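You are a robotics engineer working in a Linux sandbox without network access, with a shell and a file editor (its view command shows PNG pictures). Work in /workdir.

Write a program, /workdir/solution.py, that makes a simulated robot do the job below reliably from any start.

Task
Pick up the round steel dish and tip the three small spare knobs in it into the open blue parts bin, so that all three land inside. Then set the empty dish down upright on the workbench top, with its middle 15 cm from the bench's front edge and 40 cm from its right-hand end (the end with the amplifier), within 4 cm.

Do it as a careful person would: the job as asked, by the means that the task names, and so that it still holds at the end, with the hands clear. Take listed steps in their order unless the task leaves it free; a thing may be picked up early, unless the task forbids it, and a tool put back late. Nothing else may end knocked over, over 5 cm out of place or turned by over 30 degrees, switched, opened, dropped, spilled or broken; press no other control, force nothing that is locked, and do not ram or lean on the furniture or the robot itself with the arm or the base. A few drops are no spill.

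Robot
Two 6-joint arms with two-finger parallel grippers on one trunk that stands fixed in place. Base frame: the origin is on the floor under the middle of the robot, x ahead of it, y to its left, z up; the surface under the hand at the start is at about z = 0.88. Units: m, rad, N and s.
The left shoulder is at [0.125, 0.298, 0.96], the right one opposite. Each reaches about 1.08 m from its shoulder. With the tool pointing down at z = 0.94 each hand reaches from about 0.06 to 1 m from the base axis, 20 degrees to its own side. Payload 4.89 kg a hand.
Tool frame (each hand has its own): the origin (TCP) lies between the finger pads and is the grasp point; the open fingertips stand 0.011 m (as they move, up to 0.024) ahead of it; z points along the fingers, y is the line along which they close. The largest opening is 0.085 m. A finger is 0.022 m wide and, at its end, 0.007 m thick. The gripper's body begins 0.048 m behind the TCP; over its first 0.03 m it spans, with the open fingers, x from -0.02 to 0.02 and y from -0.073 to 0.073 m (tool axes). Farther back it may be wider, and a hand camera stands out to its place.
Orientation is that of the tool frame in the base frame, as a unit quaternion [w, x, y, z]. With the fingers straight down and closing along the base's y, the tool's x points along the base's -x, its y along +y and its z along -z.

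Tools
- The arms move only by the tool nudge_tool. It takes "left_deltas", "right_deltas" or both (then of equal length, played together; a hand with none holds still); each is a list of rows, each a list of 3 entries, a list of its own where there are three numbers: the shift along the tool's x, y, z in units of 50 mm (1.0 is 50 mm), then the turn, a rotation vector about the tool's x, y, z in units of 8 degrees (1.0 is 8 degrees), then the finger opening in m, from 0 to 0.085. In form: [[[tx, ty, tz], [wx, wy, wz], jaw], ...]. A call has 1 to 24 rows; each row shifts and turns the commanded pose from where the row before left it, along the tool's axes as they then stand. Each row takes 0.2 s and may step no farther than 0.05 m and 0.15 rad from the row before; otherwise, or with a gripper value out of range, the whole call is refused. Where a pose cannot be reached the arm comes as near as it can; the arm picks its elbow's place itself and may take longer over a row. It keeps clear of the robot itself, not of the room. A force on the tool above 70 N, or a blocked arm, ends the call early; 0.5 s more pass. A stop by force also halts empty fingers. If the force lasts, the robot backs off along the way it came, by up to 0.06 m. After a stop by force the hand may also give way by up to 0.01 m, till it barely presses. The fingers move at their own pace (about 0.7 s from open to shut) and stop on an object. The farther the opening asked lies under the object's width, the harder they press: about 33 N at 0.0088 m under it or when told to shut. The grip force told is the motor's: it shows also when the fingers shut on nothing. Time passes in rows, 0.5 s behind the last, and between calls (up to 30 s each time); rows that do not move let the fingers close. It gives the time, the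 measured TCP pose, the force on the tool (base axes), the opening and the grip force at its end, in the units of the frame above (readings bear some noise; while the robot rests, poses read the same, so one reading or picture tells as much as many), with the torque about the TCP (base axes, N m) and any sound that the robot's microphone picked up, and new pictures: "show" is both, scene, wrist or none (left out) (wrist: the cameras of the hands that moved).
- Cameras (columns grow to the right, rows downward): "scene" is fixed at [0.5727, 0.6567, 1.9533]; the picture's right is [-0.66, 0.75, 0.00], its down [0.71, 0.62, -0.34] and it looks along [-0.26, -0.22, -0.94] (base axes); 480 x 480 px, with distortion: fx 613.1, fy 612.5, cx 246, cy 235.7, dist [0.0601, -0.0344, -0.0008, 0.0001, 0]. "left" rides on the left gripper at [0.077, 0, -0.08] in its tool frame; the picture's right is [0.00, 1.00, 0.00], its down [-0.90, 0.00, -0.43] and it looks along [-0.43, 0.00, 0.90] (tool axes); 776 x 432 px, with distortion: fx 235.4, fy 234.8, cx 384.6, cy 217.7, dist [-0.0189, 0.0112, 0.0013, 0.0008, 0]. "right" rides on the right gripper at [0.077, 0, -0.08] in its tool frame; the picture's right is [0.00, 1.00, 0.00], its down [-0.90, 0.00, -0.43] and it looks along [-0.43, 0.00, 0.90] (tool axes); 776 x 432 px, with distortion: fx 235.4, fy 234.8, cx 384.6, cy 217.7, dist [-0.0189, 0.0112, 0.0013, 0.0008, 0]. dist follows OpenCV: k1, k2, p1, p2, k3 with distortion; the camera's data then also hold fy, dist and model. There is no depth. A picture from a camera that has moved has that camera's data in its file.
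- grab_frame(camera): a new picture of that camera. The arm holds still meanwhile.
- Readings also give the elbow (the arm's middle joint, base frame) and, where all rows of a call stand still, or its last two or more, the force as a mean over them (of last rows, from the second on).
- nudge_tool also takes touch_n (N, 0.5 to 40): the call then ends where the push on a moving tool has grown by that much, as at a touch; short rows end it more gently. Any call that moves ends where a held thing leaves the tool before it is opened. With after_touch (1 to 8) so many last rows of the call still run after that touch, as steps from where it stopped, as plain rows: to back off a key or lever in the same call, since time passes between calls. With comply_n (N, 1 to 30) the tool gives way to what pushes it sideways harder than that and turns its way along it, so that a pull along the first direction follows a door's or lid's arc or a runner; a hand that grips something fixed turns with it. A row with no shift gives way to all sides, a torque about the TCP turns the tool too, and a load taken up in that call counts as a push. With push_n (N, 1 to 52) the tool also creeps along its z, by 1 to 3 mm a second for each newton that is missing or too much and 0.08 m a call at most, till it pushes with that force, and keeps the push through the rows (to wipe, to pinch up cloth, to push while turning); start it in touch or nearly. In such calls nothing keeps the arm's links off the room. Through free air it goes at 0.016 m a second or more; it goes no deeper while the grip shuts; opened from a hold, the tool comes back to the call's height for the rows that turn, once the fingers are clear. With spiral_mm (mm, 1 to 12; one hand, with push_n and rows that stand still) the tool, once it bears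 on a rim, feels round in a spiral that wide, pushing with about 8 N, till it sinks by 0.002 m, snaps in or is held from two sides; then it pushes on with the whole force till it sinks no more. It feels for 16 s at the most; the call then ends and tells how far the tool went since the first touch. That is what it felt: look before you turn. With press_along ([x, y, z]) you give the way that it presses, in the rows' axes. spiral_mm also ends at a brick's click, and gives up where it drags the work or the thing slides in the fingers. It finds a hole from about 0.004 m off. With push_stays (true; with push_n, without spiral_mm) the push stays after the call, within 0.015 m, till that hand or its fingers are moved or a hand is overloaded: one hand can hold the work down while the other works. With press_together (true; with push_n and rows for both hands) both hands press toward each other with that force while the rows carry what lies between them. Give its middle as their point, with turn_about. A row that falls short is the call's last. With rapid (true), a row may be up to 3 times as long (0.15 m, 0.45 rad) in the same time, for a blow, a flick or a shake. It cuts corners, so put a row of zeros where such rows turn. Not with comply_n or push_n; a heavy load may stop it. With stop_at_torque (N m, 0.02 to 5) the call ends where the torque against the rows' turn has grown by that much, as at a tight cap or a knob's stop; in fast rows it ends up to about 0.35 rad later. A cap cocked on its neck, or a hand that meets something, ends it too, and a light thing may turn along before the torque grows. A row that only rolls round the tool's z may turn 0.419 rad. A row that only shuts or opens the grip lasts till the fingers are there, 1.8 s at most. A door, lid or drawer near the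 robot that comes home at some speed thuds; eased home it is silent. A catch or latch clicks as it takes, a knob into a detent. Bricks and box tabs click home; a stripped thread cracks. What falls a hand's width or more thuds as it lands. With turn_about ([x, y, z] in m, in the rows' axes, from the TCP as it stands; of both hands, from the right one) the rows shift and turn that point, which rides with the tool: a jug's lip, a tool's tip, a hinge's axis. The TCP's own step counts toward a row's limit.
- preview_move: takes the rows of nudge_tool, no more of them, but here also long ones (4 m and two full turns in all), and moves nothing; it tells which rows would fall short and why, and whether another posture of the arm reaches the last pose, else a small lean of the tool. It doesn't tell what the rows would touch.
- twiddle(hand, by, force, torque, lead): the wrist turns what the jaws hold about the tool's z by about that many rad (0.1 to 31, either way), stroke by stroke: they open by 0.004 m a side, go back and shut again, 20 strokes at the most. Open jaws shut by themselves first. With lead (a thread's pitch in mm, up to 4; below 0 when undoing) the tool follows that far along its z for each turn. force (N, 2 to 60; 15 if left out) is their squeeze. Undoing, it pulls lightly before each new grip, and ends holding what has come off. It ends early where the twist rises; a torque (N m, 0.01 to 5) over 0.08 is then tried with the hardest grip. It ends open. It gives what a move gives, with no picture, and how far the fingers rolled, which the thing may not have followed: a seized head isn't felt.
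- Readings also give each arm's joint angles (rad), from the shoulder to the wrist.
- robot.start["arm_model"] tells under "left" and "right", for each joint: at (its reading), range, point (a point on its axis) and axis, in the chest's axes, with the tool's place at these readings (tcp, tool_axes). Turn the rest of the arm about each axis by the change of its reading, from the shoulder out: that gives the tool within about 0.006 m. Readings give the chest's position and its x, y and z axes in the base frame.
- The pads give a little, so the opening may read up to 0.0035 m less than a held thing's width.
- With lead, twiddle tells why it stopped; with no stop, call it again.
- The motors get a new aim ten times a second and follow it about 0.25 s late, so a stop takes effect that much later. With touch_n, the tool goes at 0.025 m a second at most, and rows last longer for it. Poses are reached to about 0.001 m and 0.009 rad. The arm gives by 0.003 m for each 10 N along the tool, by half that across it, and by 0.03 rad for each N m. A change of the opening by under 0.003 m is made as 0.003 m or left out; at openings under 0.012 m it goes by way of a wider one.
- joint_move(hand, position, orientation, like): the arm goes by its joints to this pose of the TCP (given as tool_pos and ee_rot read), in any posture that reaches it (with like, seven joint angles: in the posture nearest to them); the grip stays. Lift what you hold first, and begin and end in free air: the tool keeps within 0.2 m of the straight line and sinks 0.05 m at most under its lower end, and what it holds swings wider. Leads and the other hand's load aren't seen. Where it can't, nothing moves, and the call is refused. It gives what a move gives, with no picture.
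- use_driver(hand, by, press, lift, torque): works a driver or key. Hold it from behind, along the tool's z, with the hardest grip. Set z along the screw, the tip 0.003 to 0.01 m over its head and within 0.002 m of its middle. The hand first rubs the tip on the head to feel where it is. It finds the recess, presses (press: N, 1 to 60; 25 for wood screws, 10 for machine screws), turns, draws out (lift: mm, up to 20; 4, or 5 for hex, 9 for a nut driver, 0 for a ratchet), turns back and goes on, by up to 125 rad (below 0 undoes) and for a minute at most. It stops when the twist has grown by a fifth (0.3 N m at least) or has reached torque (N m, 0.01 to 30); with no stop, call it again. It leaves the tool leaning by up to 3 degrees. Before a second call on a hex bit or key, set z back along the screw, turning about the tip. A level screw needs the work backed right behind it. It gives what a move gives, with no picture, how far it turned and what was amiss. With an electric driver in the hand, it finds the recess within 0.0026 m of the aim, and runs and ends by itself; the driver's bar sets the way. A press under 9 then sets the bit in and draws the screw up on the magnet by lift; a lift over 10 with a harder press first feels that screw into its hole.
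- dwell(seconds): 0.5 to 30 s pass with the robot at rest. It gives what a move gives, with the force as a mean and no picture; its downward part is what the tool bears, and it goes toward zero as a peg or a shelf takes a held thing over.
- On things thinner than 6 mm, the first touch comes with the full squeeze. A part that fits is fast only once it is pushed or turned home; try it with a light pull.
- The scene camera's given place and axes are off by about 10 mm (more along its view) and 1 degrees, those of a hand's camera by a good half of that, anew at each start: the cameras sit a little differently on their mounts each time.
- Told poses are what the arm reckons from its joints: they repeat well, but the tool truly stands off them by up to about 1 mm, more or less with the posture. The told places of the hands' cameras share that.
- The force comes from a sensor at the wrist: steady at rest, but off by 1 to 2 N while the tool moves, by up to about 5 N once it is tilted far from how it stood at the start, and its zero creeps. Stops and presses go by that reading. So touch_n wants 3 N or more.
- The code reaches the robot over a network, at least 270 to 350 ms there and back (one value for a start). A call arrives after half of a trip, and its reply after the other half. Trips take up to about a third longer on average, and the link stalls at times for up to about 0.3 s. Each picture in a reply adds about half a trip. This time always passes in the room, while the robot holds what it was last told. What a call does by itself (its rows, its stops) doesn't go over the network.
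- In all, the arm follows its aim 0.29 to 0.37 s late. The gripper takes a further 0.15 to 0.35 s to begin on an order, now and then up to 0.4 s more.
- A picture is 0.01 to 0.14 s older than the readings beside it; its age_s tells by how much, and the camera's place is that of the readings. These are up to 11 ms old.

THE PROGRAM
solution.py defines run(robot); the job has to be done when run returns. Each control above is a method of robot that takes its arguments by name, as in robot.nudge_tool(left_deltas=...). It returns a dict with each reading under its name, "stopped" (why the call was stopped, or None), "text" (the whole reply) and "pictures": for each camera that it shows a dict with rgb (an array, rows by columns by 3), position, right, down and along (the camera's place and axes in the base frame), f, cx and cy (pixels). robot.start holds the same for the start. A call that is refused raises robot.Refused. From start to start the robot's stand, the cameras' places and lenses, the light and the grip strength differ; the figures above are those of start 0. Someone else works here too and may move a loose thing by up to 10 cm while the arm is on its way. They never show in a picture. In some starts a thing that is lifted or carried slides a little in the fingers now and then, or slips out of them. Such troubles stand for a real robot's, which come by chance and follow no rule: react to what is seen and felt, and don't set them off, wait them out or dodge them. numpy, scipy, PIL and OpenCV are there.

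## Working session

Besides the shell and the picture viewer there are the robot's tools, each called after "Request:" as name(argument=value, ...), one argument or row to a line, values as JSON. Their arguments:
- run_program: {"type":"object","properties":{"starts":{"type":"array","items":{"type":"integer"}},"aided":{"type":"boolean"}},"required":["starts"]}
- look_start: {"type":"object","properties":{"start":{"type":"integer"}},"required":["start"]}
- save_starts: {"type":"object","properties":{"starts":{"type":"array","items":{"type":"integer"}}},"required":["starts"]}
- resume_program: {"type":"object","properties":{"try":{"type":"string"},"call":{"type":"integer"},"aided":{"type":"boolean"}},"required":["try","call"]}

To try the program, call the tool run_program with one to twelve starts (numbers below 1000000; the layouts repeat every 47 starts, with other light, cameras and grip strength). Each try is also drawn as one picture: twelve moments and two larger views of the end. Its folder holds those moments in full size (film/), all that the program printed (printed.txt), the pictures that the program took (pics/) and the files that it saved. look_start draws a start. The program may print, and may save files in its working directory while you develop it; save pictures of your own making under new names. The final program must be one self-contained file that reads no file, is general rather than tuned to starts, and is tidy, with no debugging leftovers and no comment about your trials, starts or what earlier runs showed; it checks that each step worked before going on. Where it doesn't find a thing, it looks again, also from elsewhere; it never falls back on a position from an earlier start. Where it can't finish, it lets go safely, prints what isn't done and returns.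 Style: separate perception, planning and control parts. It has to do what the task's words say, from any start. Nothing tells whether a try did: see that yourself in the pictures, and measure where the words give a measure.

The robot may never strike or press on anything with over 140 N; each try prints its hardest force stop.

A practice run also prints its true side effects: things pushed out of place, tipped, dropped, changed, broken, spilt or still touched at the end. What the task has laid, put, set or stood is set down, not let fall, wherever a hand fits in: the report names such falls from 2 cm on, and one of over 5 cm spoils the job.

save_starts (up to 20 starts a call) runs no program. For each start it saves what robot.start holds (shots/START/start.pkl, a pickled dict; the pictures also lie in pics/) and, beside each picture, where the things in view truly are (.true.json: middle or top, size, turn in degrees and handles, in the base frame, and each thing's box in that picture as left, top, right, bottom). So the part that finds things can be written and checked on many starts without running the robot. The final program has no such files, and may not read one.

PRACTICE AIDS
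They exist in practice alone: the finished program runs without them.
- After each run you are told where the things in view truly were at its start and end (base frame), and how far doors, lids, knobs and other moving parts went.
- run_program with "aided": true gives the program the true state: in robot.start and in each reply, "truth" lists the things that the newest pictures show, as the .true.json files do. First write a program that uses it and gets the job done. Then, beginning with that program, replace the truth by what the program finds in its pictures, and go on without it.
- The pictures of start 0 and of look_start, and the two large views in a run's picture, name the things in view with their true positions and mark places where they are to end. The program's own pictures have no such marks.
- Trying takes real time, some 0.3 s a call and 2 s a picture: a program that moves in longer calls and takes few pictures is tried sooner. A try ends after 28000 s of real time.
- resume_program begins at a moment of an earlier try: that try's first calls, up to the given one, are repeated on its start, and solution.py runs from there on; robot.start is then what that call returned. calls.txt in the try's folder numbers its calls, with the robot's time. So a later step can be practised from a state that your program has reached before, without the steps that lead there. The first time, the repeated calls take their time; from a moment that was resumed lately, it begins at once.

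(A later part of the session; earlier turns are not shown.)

```bash
cd /workdir; ls; wc -l src/*; cat dev/build.sh; cat dev/wrap.py; cat dev/spill.py
```

```text
__pycache__
dev
pics
runs
shots
solution.py
src
src_v1
start0
  104 src/p1_geometry.py
  102 src/p2_camera.py
  250 src/p2_things.py
   63 src/p3_kin.py
  280 src/p4_plan.py
  116 src/p5_control.py
  306 src/p6_job.py
 1221 total
#!/bin/bash
cd /workdir
cat src/p1_geometry.py src/p2_camera.py src/p2_things.py src/p3_kin.py src/p4_plan.py src/p5_control.py src/p6_job.py dev/wrap.py > solution.py
python -m py_compile solution.py && wc -l solution.py


import pickle, traceback
np.set_printoptions(precision=3, suppress=True, linewidth=200)
TR = {}; ST = dict(t=0, n=0, tool=None, opening=0.085, T0=None); LOGF = open('log.txt', 'w')
def DEBUG(text, **k):
    out = ['t%.0f' % ST['t'], text]
    if 'bin' in k and 'knob bin' in TR:
        b = TR['knob bin']; F = k['bin'].frame
        out += ['err', ((F[:2, 3] - b['centre'][:2]) * 1000).round(), '%.0f' % np.degrees(wrap(np.arctan2(F[1, 0], F[0, 0]) - np.radians(b['yaw'] + 90))), (place(np.linalg.inv(F), np.reshape(k['bin'].contents, (-1, 3)))[:, :2] * 1000).round().tolist()]
    if 'dish' in k and TR: out += ['err', ((k['dish'][:2] - TR['steel parts dish']['centre'][:2]) * 1000).round()]
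    if 'grip' in k:
        G = k['grip']; N = min((pinch(s) for s in (1, -1)), key=lambda n: angle_between(n, G)); D = np.linalg.inv(N) @ G
        out += ['slip', np.degrees(rotvec_of(D[:3, :3])).round(), (D[:3, 3] * 1000).round()]
        if 'steel parts dish' in TR:
            r = ST['last']; w, x, y, z = r['left_ee_rot']; T = pose(Rotation.from_quat([x, y, z, w]).as_matrix(), r['left_tool_pos'])
            out += ['true', ((place(np.linalg.inv(T), np.array([TR['steel parts dish']['centre']]))[0] - place(np.linalg.inv(N), -0.021 * UP[None])[0]) * 1000).round(), 'o %.1f F %.0f' % (r['left_opening'] * 1000, r['left_grip_force'])]
    if 'pour' in k:
        tools, G, pb = k['pour']; D = np.linalg.inv(pb.frame) @ tools @ np.linalg.inv(G); n = D[-1, :3, 2]; ld = -unit(UP - n * n[2]); l = np.linalg.inv(D[-1, :3, :3]) @ ld
        out += ['lip', ((D[7, :3, 3] + 0.074 * D[7, :3, :3] @ l) * 1000).round(), 'psi %.0f phi %.0f' % (np.degrees(np.arctan2(n[1], n[0])), np.degrees(np.arctan2(l[1], l[0])))]
    if 'knobs' in k and 'knob bin' in TR:
        b = TR['knob bin']; Fi = np.linalg.inv(level(np.array([*b['centre'][:2], 0.88]), np.radians(b['yaw'] + 90)))
        for n in ('white', 'black', 'cream', 'brown', 'gold'):
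            t = TR.get(n + ' spare knob')
            if t: out += [n[:2], (place(Fi, np.array([t['centre']]))[0] * 1000).round().astype(int).tolist(), t['tilt'], t['yaw']]
    print(*out, file=LOGF, flush=True)
class Proxy:
    def __init__(s, r): s.r = r; s.start = r.start; s.Refused = r.Refused; s.note(r.start); pickle.dump(r.start, open('start.pkl', 'wb'))
    def note(s, x):
        ST['t'] = x.get('time_s', ST['t'])
        for t in x.get('truth', []) or []:
            o = TR.get(t['name']); TR[t['name']] = t
            if o and t['name'] == 'knob bin' and np.abs(np.subtract(o['centre'], t['centre'])).max() > 0.002: DEBUG(f"TRUE bin moved {o['centre']} {o['yaw']} -> {t['centre']} {t['yaw']}")
    def __getattr__(s, name):
        def call(**k):
            x = getattr(s.r, name)(**k); s.note(x)
            if 'left_tool_pos' in x: ST['last'] = x
            if name == 'grab_frame':
                y = dict(x); y['TR'] = dict(TR); y['reading'] = {a: b for a, b in ST.get('last', s.start).items() if a not in ('pictures',)}
                pickle.dump(y, open('%02d.pkl' % ST['n'], 'wb')); ST['n'] += 1
            if name == 'preview_move' and 'fall short' in x['text']: DEBUG('preview: ' + x['text'][:200])
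            if name == 'nudge_tool':
                h = [l for l in x['text'].split('\n') if 'heard' in l]
                if x['stopped'] or h: DEBUG(f"stopped {str(x['stopped'])[:90]} {' '.join(h)[:70]} at {np.array(x['left_tool_pos'])} open {x['left_opening']}")
            return x
        return call
_run = run
def run(robot):
    try: _run(Proxy(robot))
    except Exception: print(traceback.format_exc()[-900:])


_tip = Job.tip_out
def _spill(self):
    if getattr(self, 'spilt', False): return _tip(self)
    self.spilt = True
    rng = np.random.default_rng(int(abs(self.robot.start['left_tool_pos'][0]) * 1e4))
    G = self.hand.grip; D = self.hand.tool @ np.linalg.inv(G)
    self.hand.go(shifted(D, 0.1 * UP) @ G)
    ways = []
    for lip in [180, 150, -150, 120, -120, 90, -90]:
        for yaw in range(0, 360, 15):
            S = level(self.bench.spot(0.42, 0.17) + 0.05 * UP, np.radians(yaw))
            way = self.planner._tipped(S[None], np.radians([40, 60, 75, 88, 100]))[0] @ level(np.zeros(3), -np.radians(lip)) @ G
            c = self.planner.cost(way, self.bin) + self.planner.effort(self.hand.tool, way[0]) + rng.uniform(0, 1) - 1.5 * S[:3, 0] @ self.bench.inward
            if np.isfinite(c): ways.append((c, way))
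    ap, way = next(self.planner.pour_from(self.hand.tool, G, self.bin, ways))
    self.hand.go(*ap)
    self.hand.follow(through(self.hand.tool, [*way, *way[::-1]], step=0.015, angle=0.07))
    self.hand.go(shifted(D, 0.1 * UP) @ G, D @ G)
    self.hand.open(0.03)
    raise Dropped(D)
Job.tip_out = _spill
```

```bash
cd /workdir; cat src/p1_geometry.py src/p2_camera.py
```

```text
import contextlib
import itertools

import cv2
import numpy as np
from scipy import ndimage
from scipy.spatial.transform import Rotation

GOAL_FROM_RIGHT_END, GOAL_FROM_FRONT, GOAL_TOLERANCE = 0.40, 0.15, 0.04

# Sizes of the things, in metres.
BENCH_Z, BENCH_THICKNESS = 0.88, 0.035
DISH_RADIUS, DISH_HEIGHT = 0.074, 0.042
DISH_FLOOR_RADIUS, DISH_DEPTH = 0.0615, 0.028
DISH_FLARE = np.radians(20)
BIN_LENGTH, BIN_WIDTH, BIN_HEIGHT, BIN_LOW_END = 0.235, 0.15, 0.125, 0.07
KNOB_RADIUS, KNOB_HEIGHT, KNOB_COUNT = 0.0125, 0.014, 3
RIM_Z = BENCH_Z + DISH_HEIGHT

PINCH_RADIUS, PINCH_DEPTH = 0.0725, 0.002
CARRY_Z = BENCH_Z + BIN_HEIGHT + DISH_HEIGHT + 0.02
TRAVEL_Z = BENCH_Z + 0.24
STANDOFF, HOVER = 0.09, 0.03
OPEN_JAW, PINCH_JAW = 0.085, 0.03
CAMERA_ON_TOOL = np.array([0.077, 0.0, -0.08])

UP = np.array([0.0, 0.0, 1.0])


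def unit(v):
    return v / np.maximum(np.linalg.norm(v, axis=-1, keepdims=True), 1e-9)


def dot(a, b):
    return np.sum(a * b, axis=-1)


def heading(angle):
    """Level unit vector(s) at an angle from the base's x axis."""
    return np.stack([np.cos(angle), np.sin(angle), np.zeros_like(angle, float)], axis=-1)


def wrap(angle):
    return (angle + np.pi) % (2 * np.pi) - np.pi


def turn(rotvec):
    rotvec = np.asarray(rotvec, float)
    return Rotation.from_rotvec(rotvec.reshape(-1, 3)).as_matrix().reshape(rotvec.shape + (3,))


def rotvec_of(rotation):
    return Rotation.from_matrix(rotation).as_rotvec()


def distance(a, b):
    return np.linalg.norm(a[:3, 3] - b[:3, 3])


def angle_between(a, b):
    return np.linalg.norm(rotvec_of(a[:3, :3].T @ b[:3, :3]))


def pose(rotation, position):
    """4x4 pose(s) from rotation matrices and positions."""
    shape = np.broadcast_shapes(np.shape(rotation)[:-2], np.shape(position)[:-1])
    result = np.zeros(shape + (4, 4))
    result[..., :3, :3], result[..., :3, 3], result[..., 3, 3] = rotation, position, 1
    return result


def shifted(frame, shift):
    return pose(frame[..., :3, :3], frame[..., :3, 3] + shift)


def place(frame, points):
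    """Points (n, 3) given in the frame(s), in the parent frame."""
    return points @ np.swapaxes(frame[..., :3, :3], -1, -2) + frame[..., None, :3, 3]


def ring(radius, z, count):
    return radius * heading(np.arange(count) * 2 * np.pi / count) + z * UP


def part_way(start, end, share):
    """The pose(s) at a share of the straight way from start to end."""
    spin = rotvec_of(start[:3, :3].T @ end[:3, :3])
    return pose(start[:3, :3] @ turn(np.multiply.outer(share, spin)),
                start[:3, 3] + np.multiply.outer(share, end[:3, 3] - start[:3, 3]))


def between(start, end, step=0.04, angle=0.12, eased=False):
    """Poses along the straight way from start (left out) to end."""
    length = max(distance(start, end) / step, angle_between(start, end) / angle)
    count = max(1, int(np.ceil(length * (1.5 if eased else 1.0))))
    share = np.arange(1, count + 1) / count
    return part_way(start, end, share * share * (3 - 2 * share) if eased else share)


def through(start, waypoints, grip=None, **steps):
    """Tool poses from start through all the waypoints; with a grip, it is the held dish that goes straight."""
    grip = np.eye(4) if grip is None else grip
    stops = np.array([start, *waypoints]) @ np.linalg.inv(grip)
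    return np.concatenate([between(a, b, **steps) for a, b in zip(stops, stops[1:])]) @ grip


class View:
    """One picture, with the means to look up points of the room in it."""

    def __init__(self, picture, mount_error=(0, 0, 0)):
        self.axes = np.array([picture["right"], picture["down"], picture["along"]], float)
        self.position = np.array(picture["position"], float) + np.dot(mount_error, self.axes)
        self.focal = np.array([picture["f"], picture.get("fy", picture["f"])])
        self.middle = np.array([picture["cx"], picture["cy"]])
        self.distortion = picture.get("dist", np.zeros(5))
        self.colour = cv2.GaussianBlur(np.log(picture["rgb"][..., :3].astype(np.float32) + 8), (0, 0), 0.7)
        self.light = self.colour.mean(axis=-1)
        self.warmth = self.colour[..., 0] - self.colour[..., 2]
        self.clear = np.pad(np.ones(np.subtract(self.light.shape, 4), np.float32), 2)

    def project(self, points):
        local = (points - self.position) @ self.axes.T
        x, y = np.moveaxis(local[..., :2] / np.maximum(local[..., 2:], 1e-4), -1, 0)
        k1, k2, p1, p2, k3 = self.distortion
        r2 = np.minimum(x * x + y * y, 1.3 * np.sum((self.middle / self.focal) ** 2))
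        gain = 1 + r2 * (k1 + r2 * (k2 + r2 * k3)) + 2 * np.clip(p1 * y + p2 * x, -0.01, 0.01)
        pixels = np.stack([x * gain + p2 * r2, y * gain + p1 * r2], axis=-1) * self.focal + self.middle
        return np.clip(pixels, -5000, 5000)

    def sample(self, points, *images):
        """Each image's values at the points; zero outside the picture."""
        pixels = self.project(points).astype(np.float32).reshape(-1, 2)
        table = np.resize(pixels, (len(pixels) // 256 + 1, 256, 2))
        return [cv2.remap(image, table, None, cv2.INTER_LINEAR).reshape((-1,) + image.shape[2:])[:len(pixels)]
                .reshape(points.shape[:-1] + image.shape[2:]) for image in images]

    def edges(self, blur):
        """Edges as doubled directions, of about unit length where sharp, spread by blur pixels."""
        dx, dy = (cv2.Sobel(self.colour, cv2.CV_32F, *order, scale=1 / 8) for order in ((1, 0), (0, 1)))
        doubled = np.dstack([(dx * dx - dy * dy).mean(axis=-1), 2 * (dx * dy).mean(axis=-1)])
        strength = (dx * dx + dy * dy).mean(axis=-1) + 0.04 ** 2
        return cv2.GaussianBlur(doubled * (self.clear / strength)[..., None], (0, 0), blur)

    def along_edges(self, edges, loops):
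        """How well each point of closed loops (..., n, 3) runs along an edge, and whether it is in sight."""
        pixels = self.project(loops)
        tx, ty = np.moveaxis(unit(np.roll(pixels, -1, axis=-2) - np.roll(pixels, 1, axis=-2)), -1, 0)
        doubled, clear = self.sample(loops, edges, self.clear)
        return doubled[..., 0] * (ty * ty - tx * tx) - doubled[..., 1] * 2 * tx * ty, clear

    def hide(self, points):
        """Marks the outline of a convex body as no part of the room."""
        cv2.fillConvexPoly(self.clear, cv2.convexHull(np.round(self.project(points)).astype(np.int32)), 0)

    def hide_gripper(self, tool, opening):
        pad, tip = opening / 2, 0.026 - 0.013 * (opening / 0.085) ** 2
        parts = [(0.013, [(pad - 0.002, tip), (pad + 0.012, tip), (pad - 0.002, tip - 0.042),
                          (pad + 0.012, tip - 0.042)]),
                 (0.02, [(pad + 0.002, tip - 0.043), (pad + 0.013, tip - 0.043), (0.025, -0.07), (0.0, -0.07)]),
                 (0.012, [(pad, tip - 0.039), (pad + 0.031, tip - 0.043), (0.076, -0.075), (0.02, -0.075)]),
                 (0.02, [(0.0, -0.047), (0.03, -0.047), (0.0, -0.07), (0.03, -0.07)])]
        for half_width, outline in parts:
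            for side in (1, -1):
                self.hide(place(tool, np.array([[x, side * y, z] for y, z in outline
                                                for x in (half_width, -half_width)])))


def peak(score, start, steps, shrink=4):
    """Climbs from start to a top of a score that takes rows of parameters: (parameters, score)."""
    pattern = np.array(list(itertools.product((0, -1, 1), repeat=len(start)))) * steps
    best = np.array(start, float)
    for _ in range(shrink):
        for _ in range(12):
            scores = score(best + pattern)
            best = best + pattern[scores.argmax()]
            if scores.argmax() == 0:
                break
        pattern = pattern / 2
    return best, scores.max()


def lattice(*axes):
    return np.stack(np.meshgrid(*axes, indexing="ij"), axis=-1)


def span(half, step):
    return np.arange(-round(half / step), round(half / step) + 1) * step


def find_mount_error(view, tool, opening):
    """How far a hand camera stands off its told place (own axes), from the open finger pads; or None."""
    # Edges of a pad in mm from its face: start, end, way to the lighter side, number of probes.
    edges = [((11, 1.5, -24), (11, 1.5, 7), (0, 1, 0), 8), ((11, 6.7, -22), (11, 6.7, -4), (0, -1, 0), 5),
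             ((-11, 0, -12), (-11, 0, 6), (-2, 0, 0), 5), ((-7, 0, 11), (7, 0, 11), (0, 0, 1.5), 6),
             ((7, 3, -26.5), (7, 5, -26.5), (1, 0, 0), 2), ((8, 0, -26.5), (-8, 0, -26.5), (0, 0, 1), 4)]
    probes = np.array([np.vstack([np.linspace(a, b, count) + side * np.array(way) for a, b, way, count in edges])
                       for side in (1, -1)]) / 1000 + [0, opening / 2, 0]
    probes = place(tool, np.concatenate([probes, probes * [1, -1, 1]], axis=1))

    def score(errors):
        light, = view.sample(probes - (errors @ view.axes)[:, None, None], view.light)
        return np.tanh(2 * (light[:, 0] - light[:, 1])).mean(axis=-1)

    errors = lattice(span(0.015, 0.001), span(0.018, 0.0015), span(0.034, 0.002)).reshape(-1, 3)
    error, quality = peak(score, errors[score(errors).argmax()], 0.001)
    return error if quality > 0.56 else None
```

```bash
cd /workdir; cat src/p2_things.py
```

```text
def disc_mean(image, weight, inner, outer):
    """Weighted mean of an image over a ring (radii in cells) about each cell, and the ring's mean weight."""
    radius = np.linalg.norm(lattice(span(outer, 1), span(outer, 1)), axis=-1)
    kernel = ((radius >= inner) & (radius <= outer)).astype(np.float32)
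    total, share = (cv2.filter2D(i, -1, kernel / kernel.sum(), borderType=cv2.BORDER_CONSTANT)
                    for i in (image * weight, weight))
    return total / np.maximum(share, 1e-3), share


def tops(score, points, least, apart, most):
    """The points of the highest scores above least, no nearer to each other than apart."""
    score, found = score.copy(), []
    while len(found) < most and score.max() > least:
        found.append(points[np.unravel_index(score.argmax(), score.shape)])
        score[np.linalg.norm(points - found[-1], axis=-1) < apart] = -np.inf
    return found


def best_of(findings, least=-np.inf):
    """The (score, thing) with the highest score above least, or None."""
    return max((f for f in findings if f is not None and f[0] > least), key=lambda f: f[0], default=None)


def reach_plan(z, cell):
    """Points at one height all over the arms' reach."""
    return lattice(0.6 + span(0.7, cell), span(1.3, cell), [z])[:, :, 0]


def dish_outline_score(view, edges, frames):
    """How well the rim and the far side of the floor of a dish at these frames run along edges."""
    rim, rim_seen = view.along_edges(edges, place(frames, ring(DISH_RADIUS + 0.0005, 0, 48)))
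    floor_ring = ring(DISH_FLOOR_RADIUS, -DISH_DEPTH, 32)
    floor, floor_seen = view.along_edges(edges, place(frames, floor_ring))
    far = floor_ring[:, :2] @ place(np.linalg.inv(frames[0]), view.position[None])[0, :2] < 0
    return ((rim.sum(axis=-1) + 0.5 * floor[..., far].sum(axis=-1))
            / max(rim_seen[0].sum() + 0.5 * floor_seen[0, far].sum(), 36))


def find_dish(view, cell=0.006):
    """The middle of the rim of the dish, upright on the bench: (score, place); or None."""
    points = reach_plan(RIM_Z, cell)
    tint, warmth, clear = view.sample(points, np.ptp(view.colour, axis=-1), view.warmth, view.clear)
    inside, seen = disc_mean(np.minimum(tint, 0.7), clear, 0, 0.055 / cell)
    around, _ = disc_mean(np.minimum(np.abs(warmth), 0.7), clear, 0.085 / cell, 0.11 / cell)
    greyer = (around - inside) * (seen > 0.5)
    coarse, fine = view.edges(1.6), view.edges(0.8)
    offsets = np.vstack([np.zeros(3), lattice(span(0.03, 0.003), span(0.03, 0.003), [0.0]).reshape(-1, 3)])
    found = []
    for guess in tops(greyer, points, 0.15, 0.05, 8):
        trials = guess + offsets
        start = trials[dish_outline_score(view, coarse, level(trials, 0.0)).argmax()]
        middle, score = peak(lambda xy: dish_outline_score(view, fine, level(np.insert(xy, 2, RIM_Z, 1), 0.0)),
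                             start[:2], 0.002)
        contrast = greyer.flat[np.linalg.norm(points[..., :2] - middle, axis=-1).argmin()]
        found.append((score * min(contrast / 0.3, 1), np.append(middle, RIM_Z)))
    return best_of(found, 0.5)


def find_held_dish(view, tool, side):
    """The dish's frame while it is pinched: it may have swung about the pads or slid along them."""
    nominal = np.linalg.inv(pinch(side))

    def frames(slips):
        return tool @ pose(turn(slips[:, :3]), np.outer(slips[:, 3], UP)) @ nominal

    def score(edges, slips):
        fit = dish_outline_score(view, edges, frames(np.vstack([np.zeros(4), slips])))[1:]
        return fit - 0.3 * np.sum(slips[:, :3] ** 2, axis=1)

    coarse, fine = view.edges(3.0), view.edges(1.0)
    slips = lattice(span(0.24, 0.04), span(0.4, 0.04), span(0.24, 0.04), [0.0, 0.006, 0.012]).reshape(-1, 4)
    steps = np.array([0.02, 0.02, 0.02, 0.003])
    found = []
    for start in tops(score(coarse, slips), slips, 0.0, 0.07, 4):
        start, _ = peak(lambda rows: score(coarse, rows), start, steps, shrink=2)
        slip, fit = peak(lambda rows: score(fine, rows), start, steps / 2, shrink=3)
        found.append((fit, frames(slip[None])[0]))
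    return best_of(found, 0.3)


def find_knobs_in_dish(view, dish):
    """The middles of the knobs that lie in the dish with this frame."""
    spots = lattice(span(0.054, 0.0015), span(0.054, 0.0015), [KNOB_HEIGHT - DISH_DEPTH]).reshape(-1, 3)
    spots = spots[np.linalg.norm(spots[:, :2], axis=1) < DISH_FLOOR_RADIUS - 0.008]
    edges = view.edges(1.0)
    for radius, z in [(DISH_RADIUS, 0), (DISH_RADIUS - 0.003, 0), (DISH_FLOOR_RADIUS, -DISH_DEPTH)]:
        own_edge = np.round(view.project(place(dish, ring(radius, z, 90)))).astype(np.int32)
        cv2.polylines(edges, [own_edge], True, (0, 0), max(3, round(1.2 / np.linalg.norm(dish[:3, 3] - view.position))))
    tops_of_knobs = np.array([spots[:, None] + ring(radius, 0, 24) for radius in (0.01, 0.0112, KNOB_RADIUS)])
    fit, seen = view.along_edges(edges, place(dish, tops_of_knobs))
    scores = (fit.sum(axis=-1) / np.maximum(seen.sum(axis=-1), 18)).max(axis=0)
    return tops(scores, place(dish, spots), 0.37, 0.022, KNOB_COUNT)


class Bin:
    """The bin's frame (x from its low end to its high end), the evidence for that direction, its knobs."""

    def __init__(self, frame, lead):
        self.frame, self.lead, self.contents = frame, lead, []


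def bin_faces():
    """The bin's floor and walls as quadrilaterals in its own frame."""
    corners = np.array([[-1, -1, 0], [1, -1, 0], [1, 1, 0], [-1, 1, 0]])
    foot = corners * [BIN_LENGTH / 2 - 0.005, BIN_WIDTH / 2 - 0.005, 0]
    brim = corners * [BIN_LENGTH / 2 - 0.001, BIN_WIDTH / 2 - 0.002, 0] + BIN_HEIGHT * UP
    low = foot + (brim - foot) * BIN_LOW_END / BIN_HEIGHT
    walls = [[foot[i], foot[i + 1], brim[i + 1], brim[i]] for i in range(3)]
    return np.array([foot, *walls, [foot[3], foot[0], low[0], low[3]]])


def blueness(view):
    return view.colour[..., 2] - view.colour[..., :2].max(axis=-1)


class BinOutline:
    """Compares the blue in a picture, round a place, with the outline that the bin would have."""

    PLANE, CELL, HALF = BENCH_Z + BIN_HEIGHT / 2, 0.003, 0.4
    FACES = bin_faces()
    LABEL = np.array([[-0.116, -0.053, 0.039], [-0.116, 0.053, 0.039], [-0.116, 0.053, 0.063],
                      [-0.116, -0.053, 0.063]])

    def __init__(self, view, middle):
        self.camera, self.middle = view.position, np.array([*middle[:2], self.PLANE])
        axis = span(self.HALF, self.CELL)
        blue, clear = view.sample(self.middle + lattice(axis, axis, [0.0])[:, :, 0], blueness(view), view.clear)
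        self.evidence = np.clip((blue - 0.06) / 0.06, -1, 1) * clear

    def _covered(self, frame):
        def draw(face, value):
            rays = place(frame, face) - self.camera
            hits = self.camera + rays * (self.PLANE - self.camera[2]) / np.minimum(rays[:, 2:], -0.01)
            cells = (hits - self.middle)[:, 1::-1] / self.CELL + len(mask) // 2
            cv2.fillConvexPoly(mask, np.round(cells * 16).astype(np.int32), value, shift=4)

        mask = np.zeros_like(self.evidence)
        for face in self.FACES:
            draw(face, 1)
        if dot(self.camera - frame[:3, 3], frame[:3, 0]) < -BIN_LENGTH / 2:
            draw(self.LABEL, 0)
        return mask

    def score(self, frames):
        """How much blue, less how much else, the bin would cover at each frame."""
        return np.array([np.vdot(self._covered(frame), self.evidence) for frame in frames])

    def fit(self, frame, shrink=5):
        """The best frame near this one: (score, frame)."""
        def frames(rows):
            return level(np.insert(rows[:, :2], 2, BENCH_Z, 1), rows[:, 2])

        start = [*frame[:2, 3], np.arctan2(frame[1, 0], frame[0, 0])]
        best, score = peak(lambda rows: self.score(frames(rows)), start, [0.016, 0.016, 0.16], shrink)
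        return score, frames(best[None])[0]

    def agreement(self, frame):
        """How far the two outlines overlap, and how much of the bin is in sight; both from 0 to 1."""
        covered, blue = self._covered(frame) > 0, self.evidence > 0
        near, seen = ndimage.binary_dilation(covered, iterations=10), self.evidence != 0
        return ((blue & covered).sum() / max(((blue & near) | (covered & seen)).sum(), 1),
                (covered & seen).sum() / max(covered.sum(), 1))


def find_bin(view, known=None, cell=0.008):
    """The blue bin: (score, bin); or None. What is known of it helps to tell its ends apart."""
    points = reach_plan(BinOutline.PLANE, cell)
    blue, = view.sample(points, (blueness(view) > 0.3) * view.clear)
    share, _ = disc_mean(blue, np.ones_like(blue), 0, 0.13 / cell)
    for middle in tops(share, points, 0.2, 0.3, 1):
        outline = BinOutline(view, middle)
        _, rough = best_of(outline.fit(level(middle, yaw), shrink=2) for yaw in np.radians(np.arange(0, 360, 45)))
        (score, frame), (other_score, other) = (outline.fit(rough @ level(np.zeros(3), yaw)) for yaw in (0.0, np.pi))
        lead = (score - other_score) * outline.agreement(frame)[1] ** 4
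        if known is not None:
            lead += known.lead * dot(known.frame[:3, 0], frame[:3, 0])
        found = Bin(frame if lead > 0 else other, abs(lead))
        overlap, in_sight = outline.agreement(found.frame)
        return best_of([(overlap - 0.2 * (1 - in_sight), found)], 0.78)


def bin_has_moved(view, frame, least_in_sight):
    """Whether the picture, where it shows enough of the place, speaks against a bin at this frame."""
    outline = BinOutline(view, frame[:3, 3])
    if outline.agreement(frame)[1] < least_in_sight:
        return False
    _, fitted = outline.fit(frame, shrink=4)
    corners = BinOutline.FACES.reshape(-1, 3)
    shift = np.linalg.norm(place(fitted, corners) - place(frame, corners), axis=-1).max()
    DEBUG(f"check_bin overlap {outline.agreement(fitted)[0]:.2f} sight {outline.agreement(frame)[1]:.2f} shift {shift:.3f}")
    return shift > 0.014 or outline.agreement(fitted)[0] < 0.75


def find_knobs_in_bin(view, frame, cell=0.0015):
    """The middles of the knobs that lie in the bin: the spots on its floor that lack its blue."""
    spots = lattice(span(BIN_LENGTH / 2 - 0.006, cell), span(BIN_WIDTH / 2 - 0.005, cell), [KNOB_HEIGHT])[:, :, 0]
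    points = place(frame, spots)
    colour, clear = view.sample(points, np.exp(view.colour), view.clear)
    blue = colour[..., 2] - colour[..., :2].max(axis=-1)
    around = np.minimum(ndimage.grey_closing(blue, round(0.05 / cell)), np.median(blue))
    depth = ndimage.distance_transform_edt(np.pad((blue < 0.45 * around) & (clear > 0.5), 1))[1:-1, 1:-1] * cell
    return tops(depth, points, 0.004, 0.019, 12)


class Bench:
    """The bench top: its front right corner, the way along its front to the left, and the way inward."""

    def __init__(self, x, y, inward_angle):
        self.corner = np.array([x, y, BENCH_Z])
        self.inward, self.along = heading(inward_angle), heading(inward_angle + np.pi / 2)

    def spot(self, from_right_end, from_front):
        return self.corner + from_right_end * self.along + from_front * self.inward

    def measure(self, point):
        return dot(point - self.corner, self.along), dot(point - self.corner, self.inward)


def find_bench(view, dish):
    """The bench's corner, from the two edges where its wood ends: (score, bench); or None."""
    def wood_edge(starts, inward, along, stations, gap):
        from_outside = dot(view.position - starts, inward) < 0
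        line = (starts - np.outer(from_outside, BENCH_THICKNESS * UP))[:, None] + stations[:, None] * along[:, None]
        (inner, outer), clear = view.sample(np.array([line + gap * inward[:, None], line - gap * inward[:, None]]),
                                            view.warmth, view.clear)
        seen = clear.prod(axis=0)
        return (np.tanh((inner - outer) / 0.2) * seen).sum(axis=-1) / np.maximum(seen.sum(axis=-1), len(stations) / 2)

    def both_edges(rows, gap):
        corners = np.insert(rows[:, :2], 2, BENCH_Z, 1)
        inward, along = heading(rows[:, 2]), heading(rows[:, 2] + np.pi / 2)
        return np.array([wood_edge(corners, inward, along, np.linspace(0.02, 0.9, 80), gap),
                         wood_edge(corners, along, inward, np.linspace(0.02, 0.45, 40), gap)])

    # The front edge passes between the dish and the robot.
    foot = np.append(dish[:2], BENCH_Z)
    angles, depths = lattice(np.radians(np.arange(-90, 90, 1.0)), np.arange(0.04, 0.5, 0.006)).reshape(-1, 2).T
    starts = foot - depths[:, None] * heading(angles)
    scores = wood_edge(starts, heading(angles), heading(angles + np.pi / 2), span(0.6, 0.025), 0.012)
    front = np.argmax(scores * (dot(starts, heading(angles)) > 0.1))
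    corners = starts[front] - np.arange(0.1, 1.5, 0.005)[:, None] * heading(angles[front] + np.pi / 2)
    rows = np.c_[corners[:, :2], np.full(len(corners), angles[front])]
    best = rows[both_edges(rows, 0.012)[1].argmax()]
    for gap in (0.008, 0.004):
        best, _ = peak(lambda rows: both_edges(rows, gap).sum(axis=0), best, [0.004, 0.004, 0.008], shrink=3)
    bench = Bench(*best)
    away = np.linalg.norm(view.position - bench.corner)
    return best_of([(both_edges(best[None], 0.008).min() - 0.3 * away, bench)], 0.45)
```

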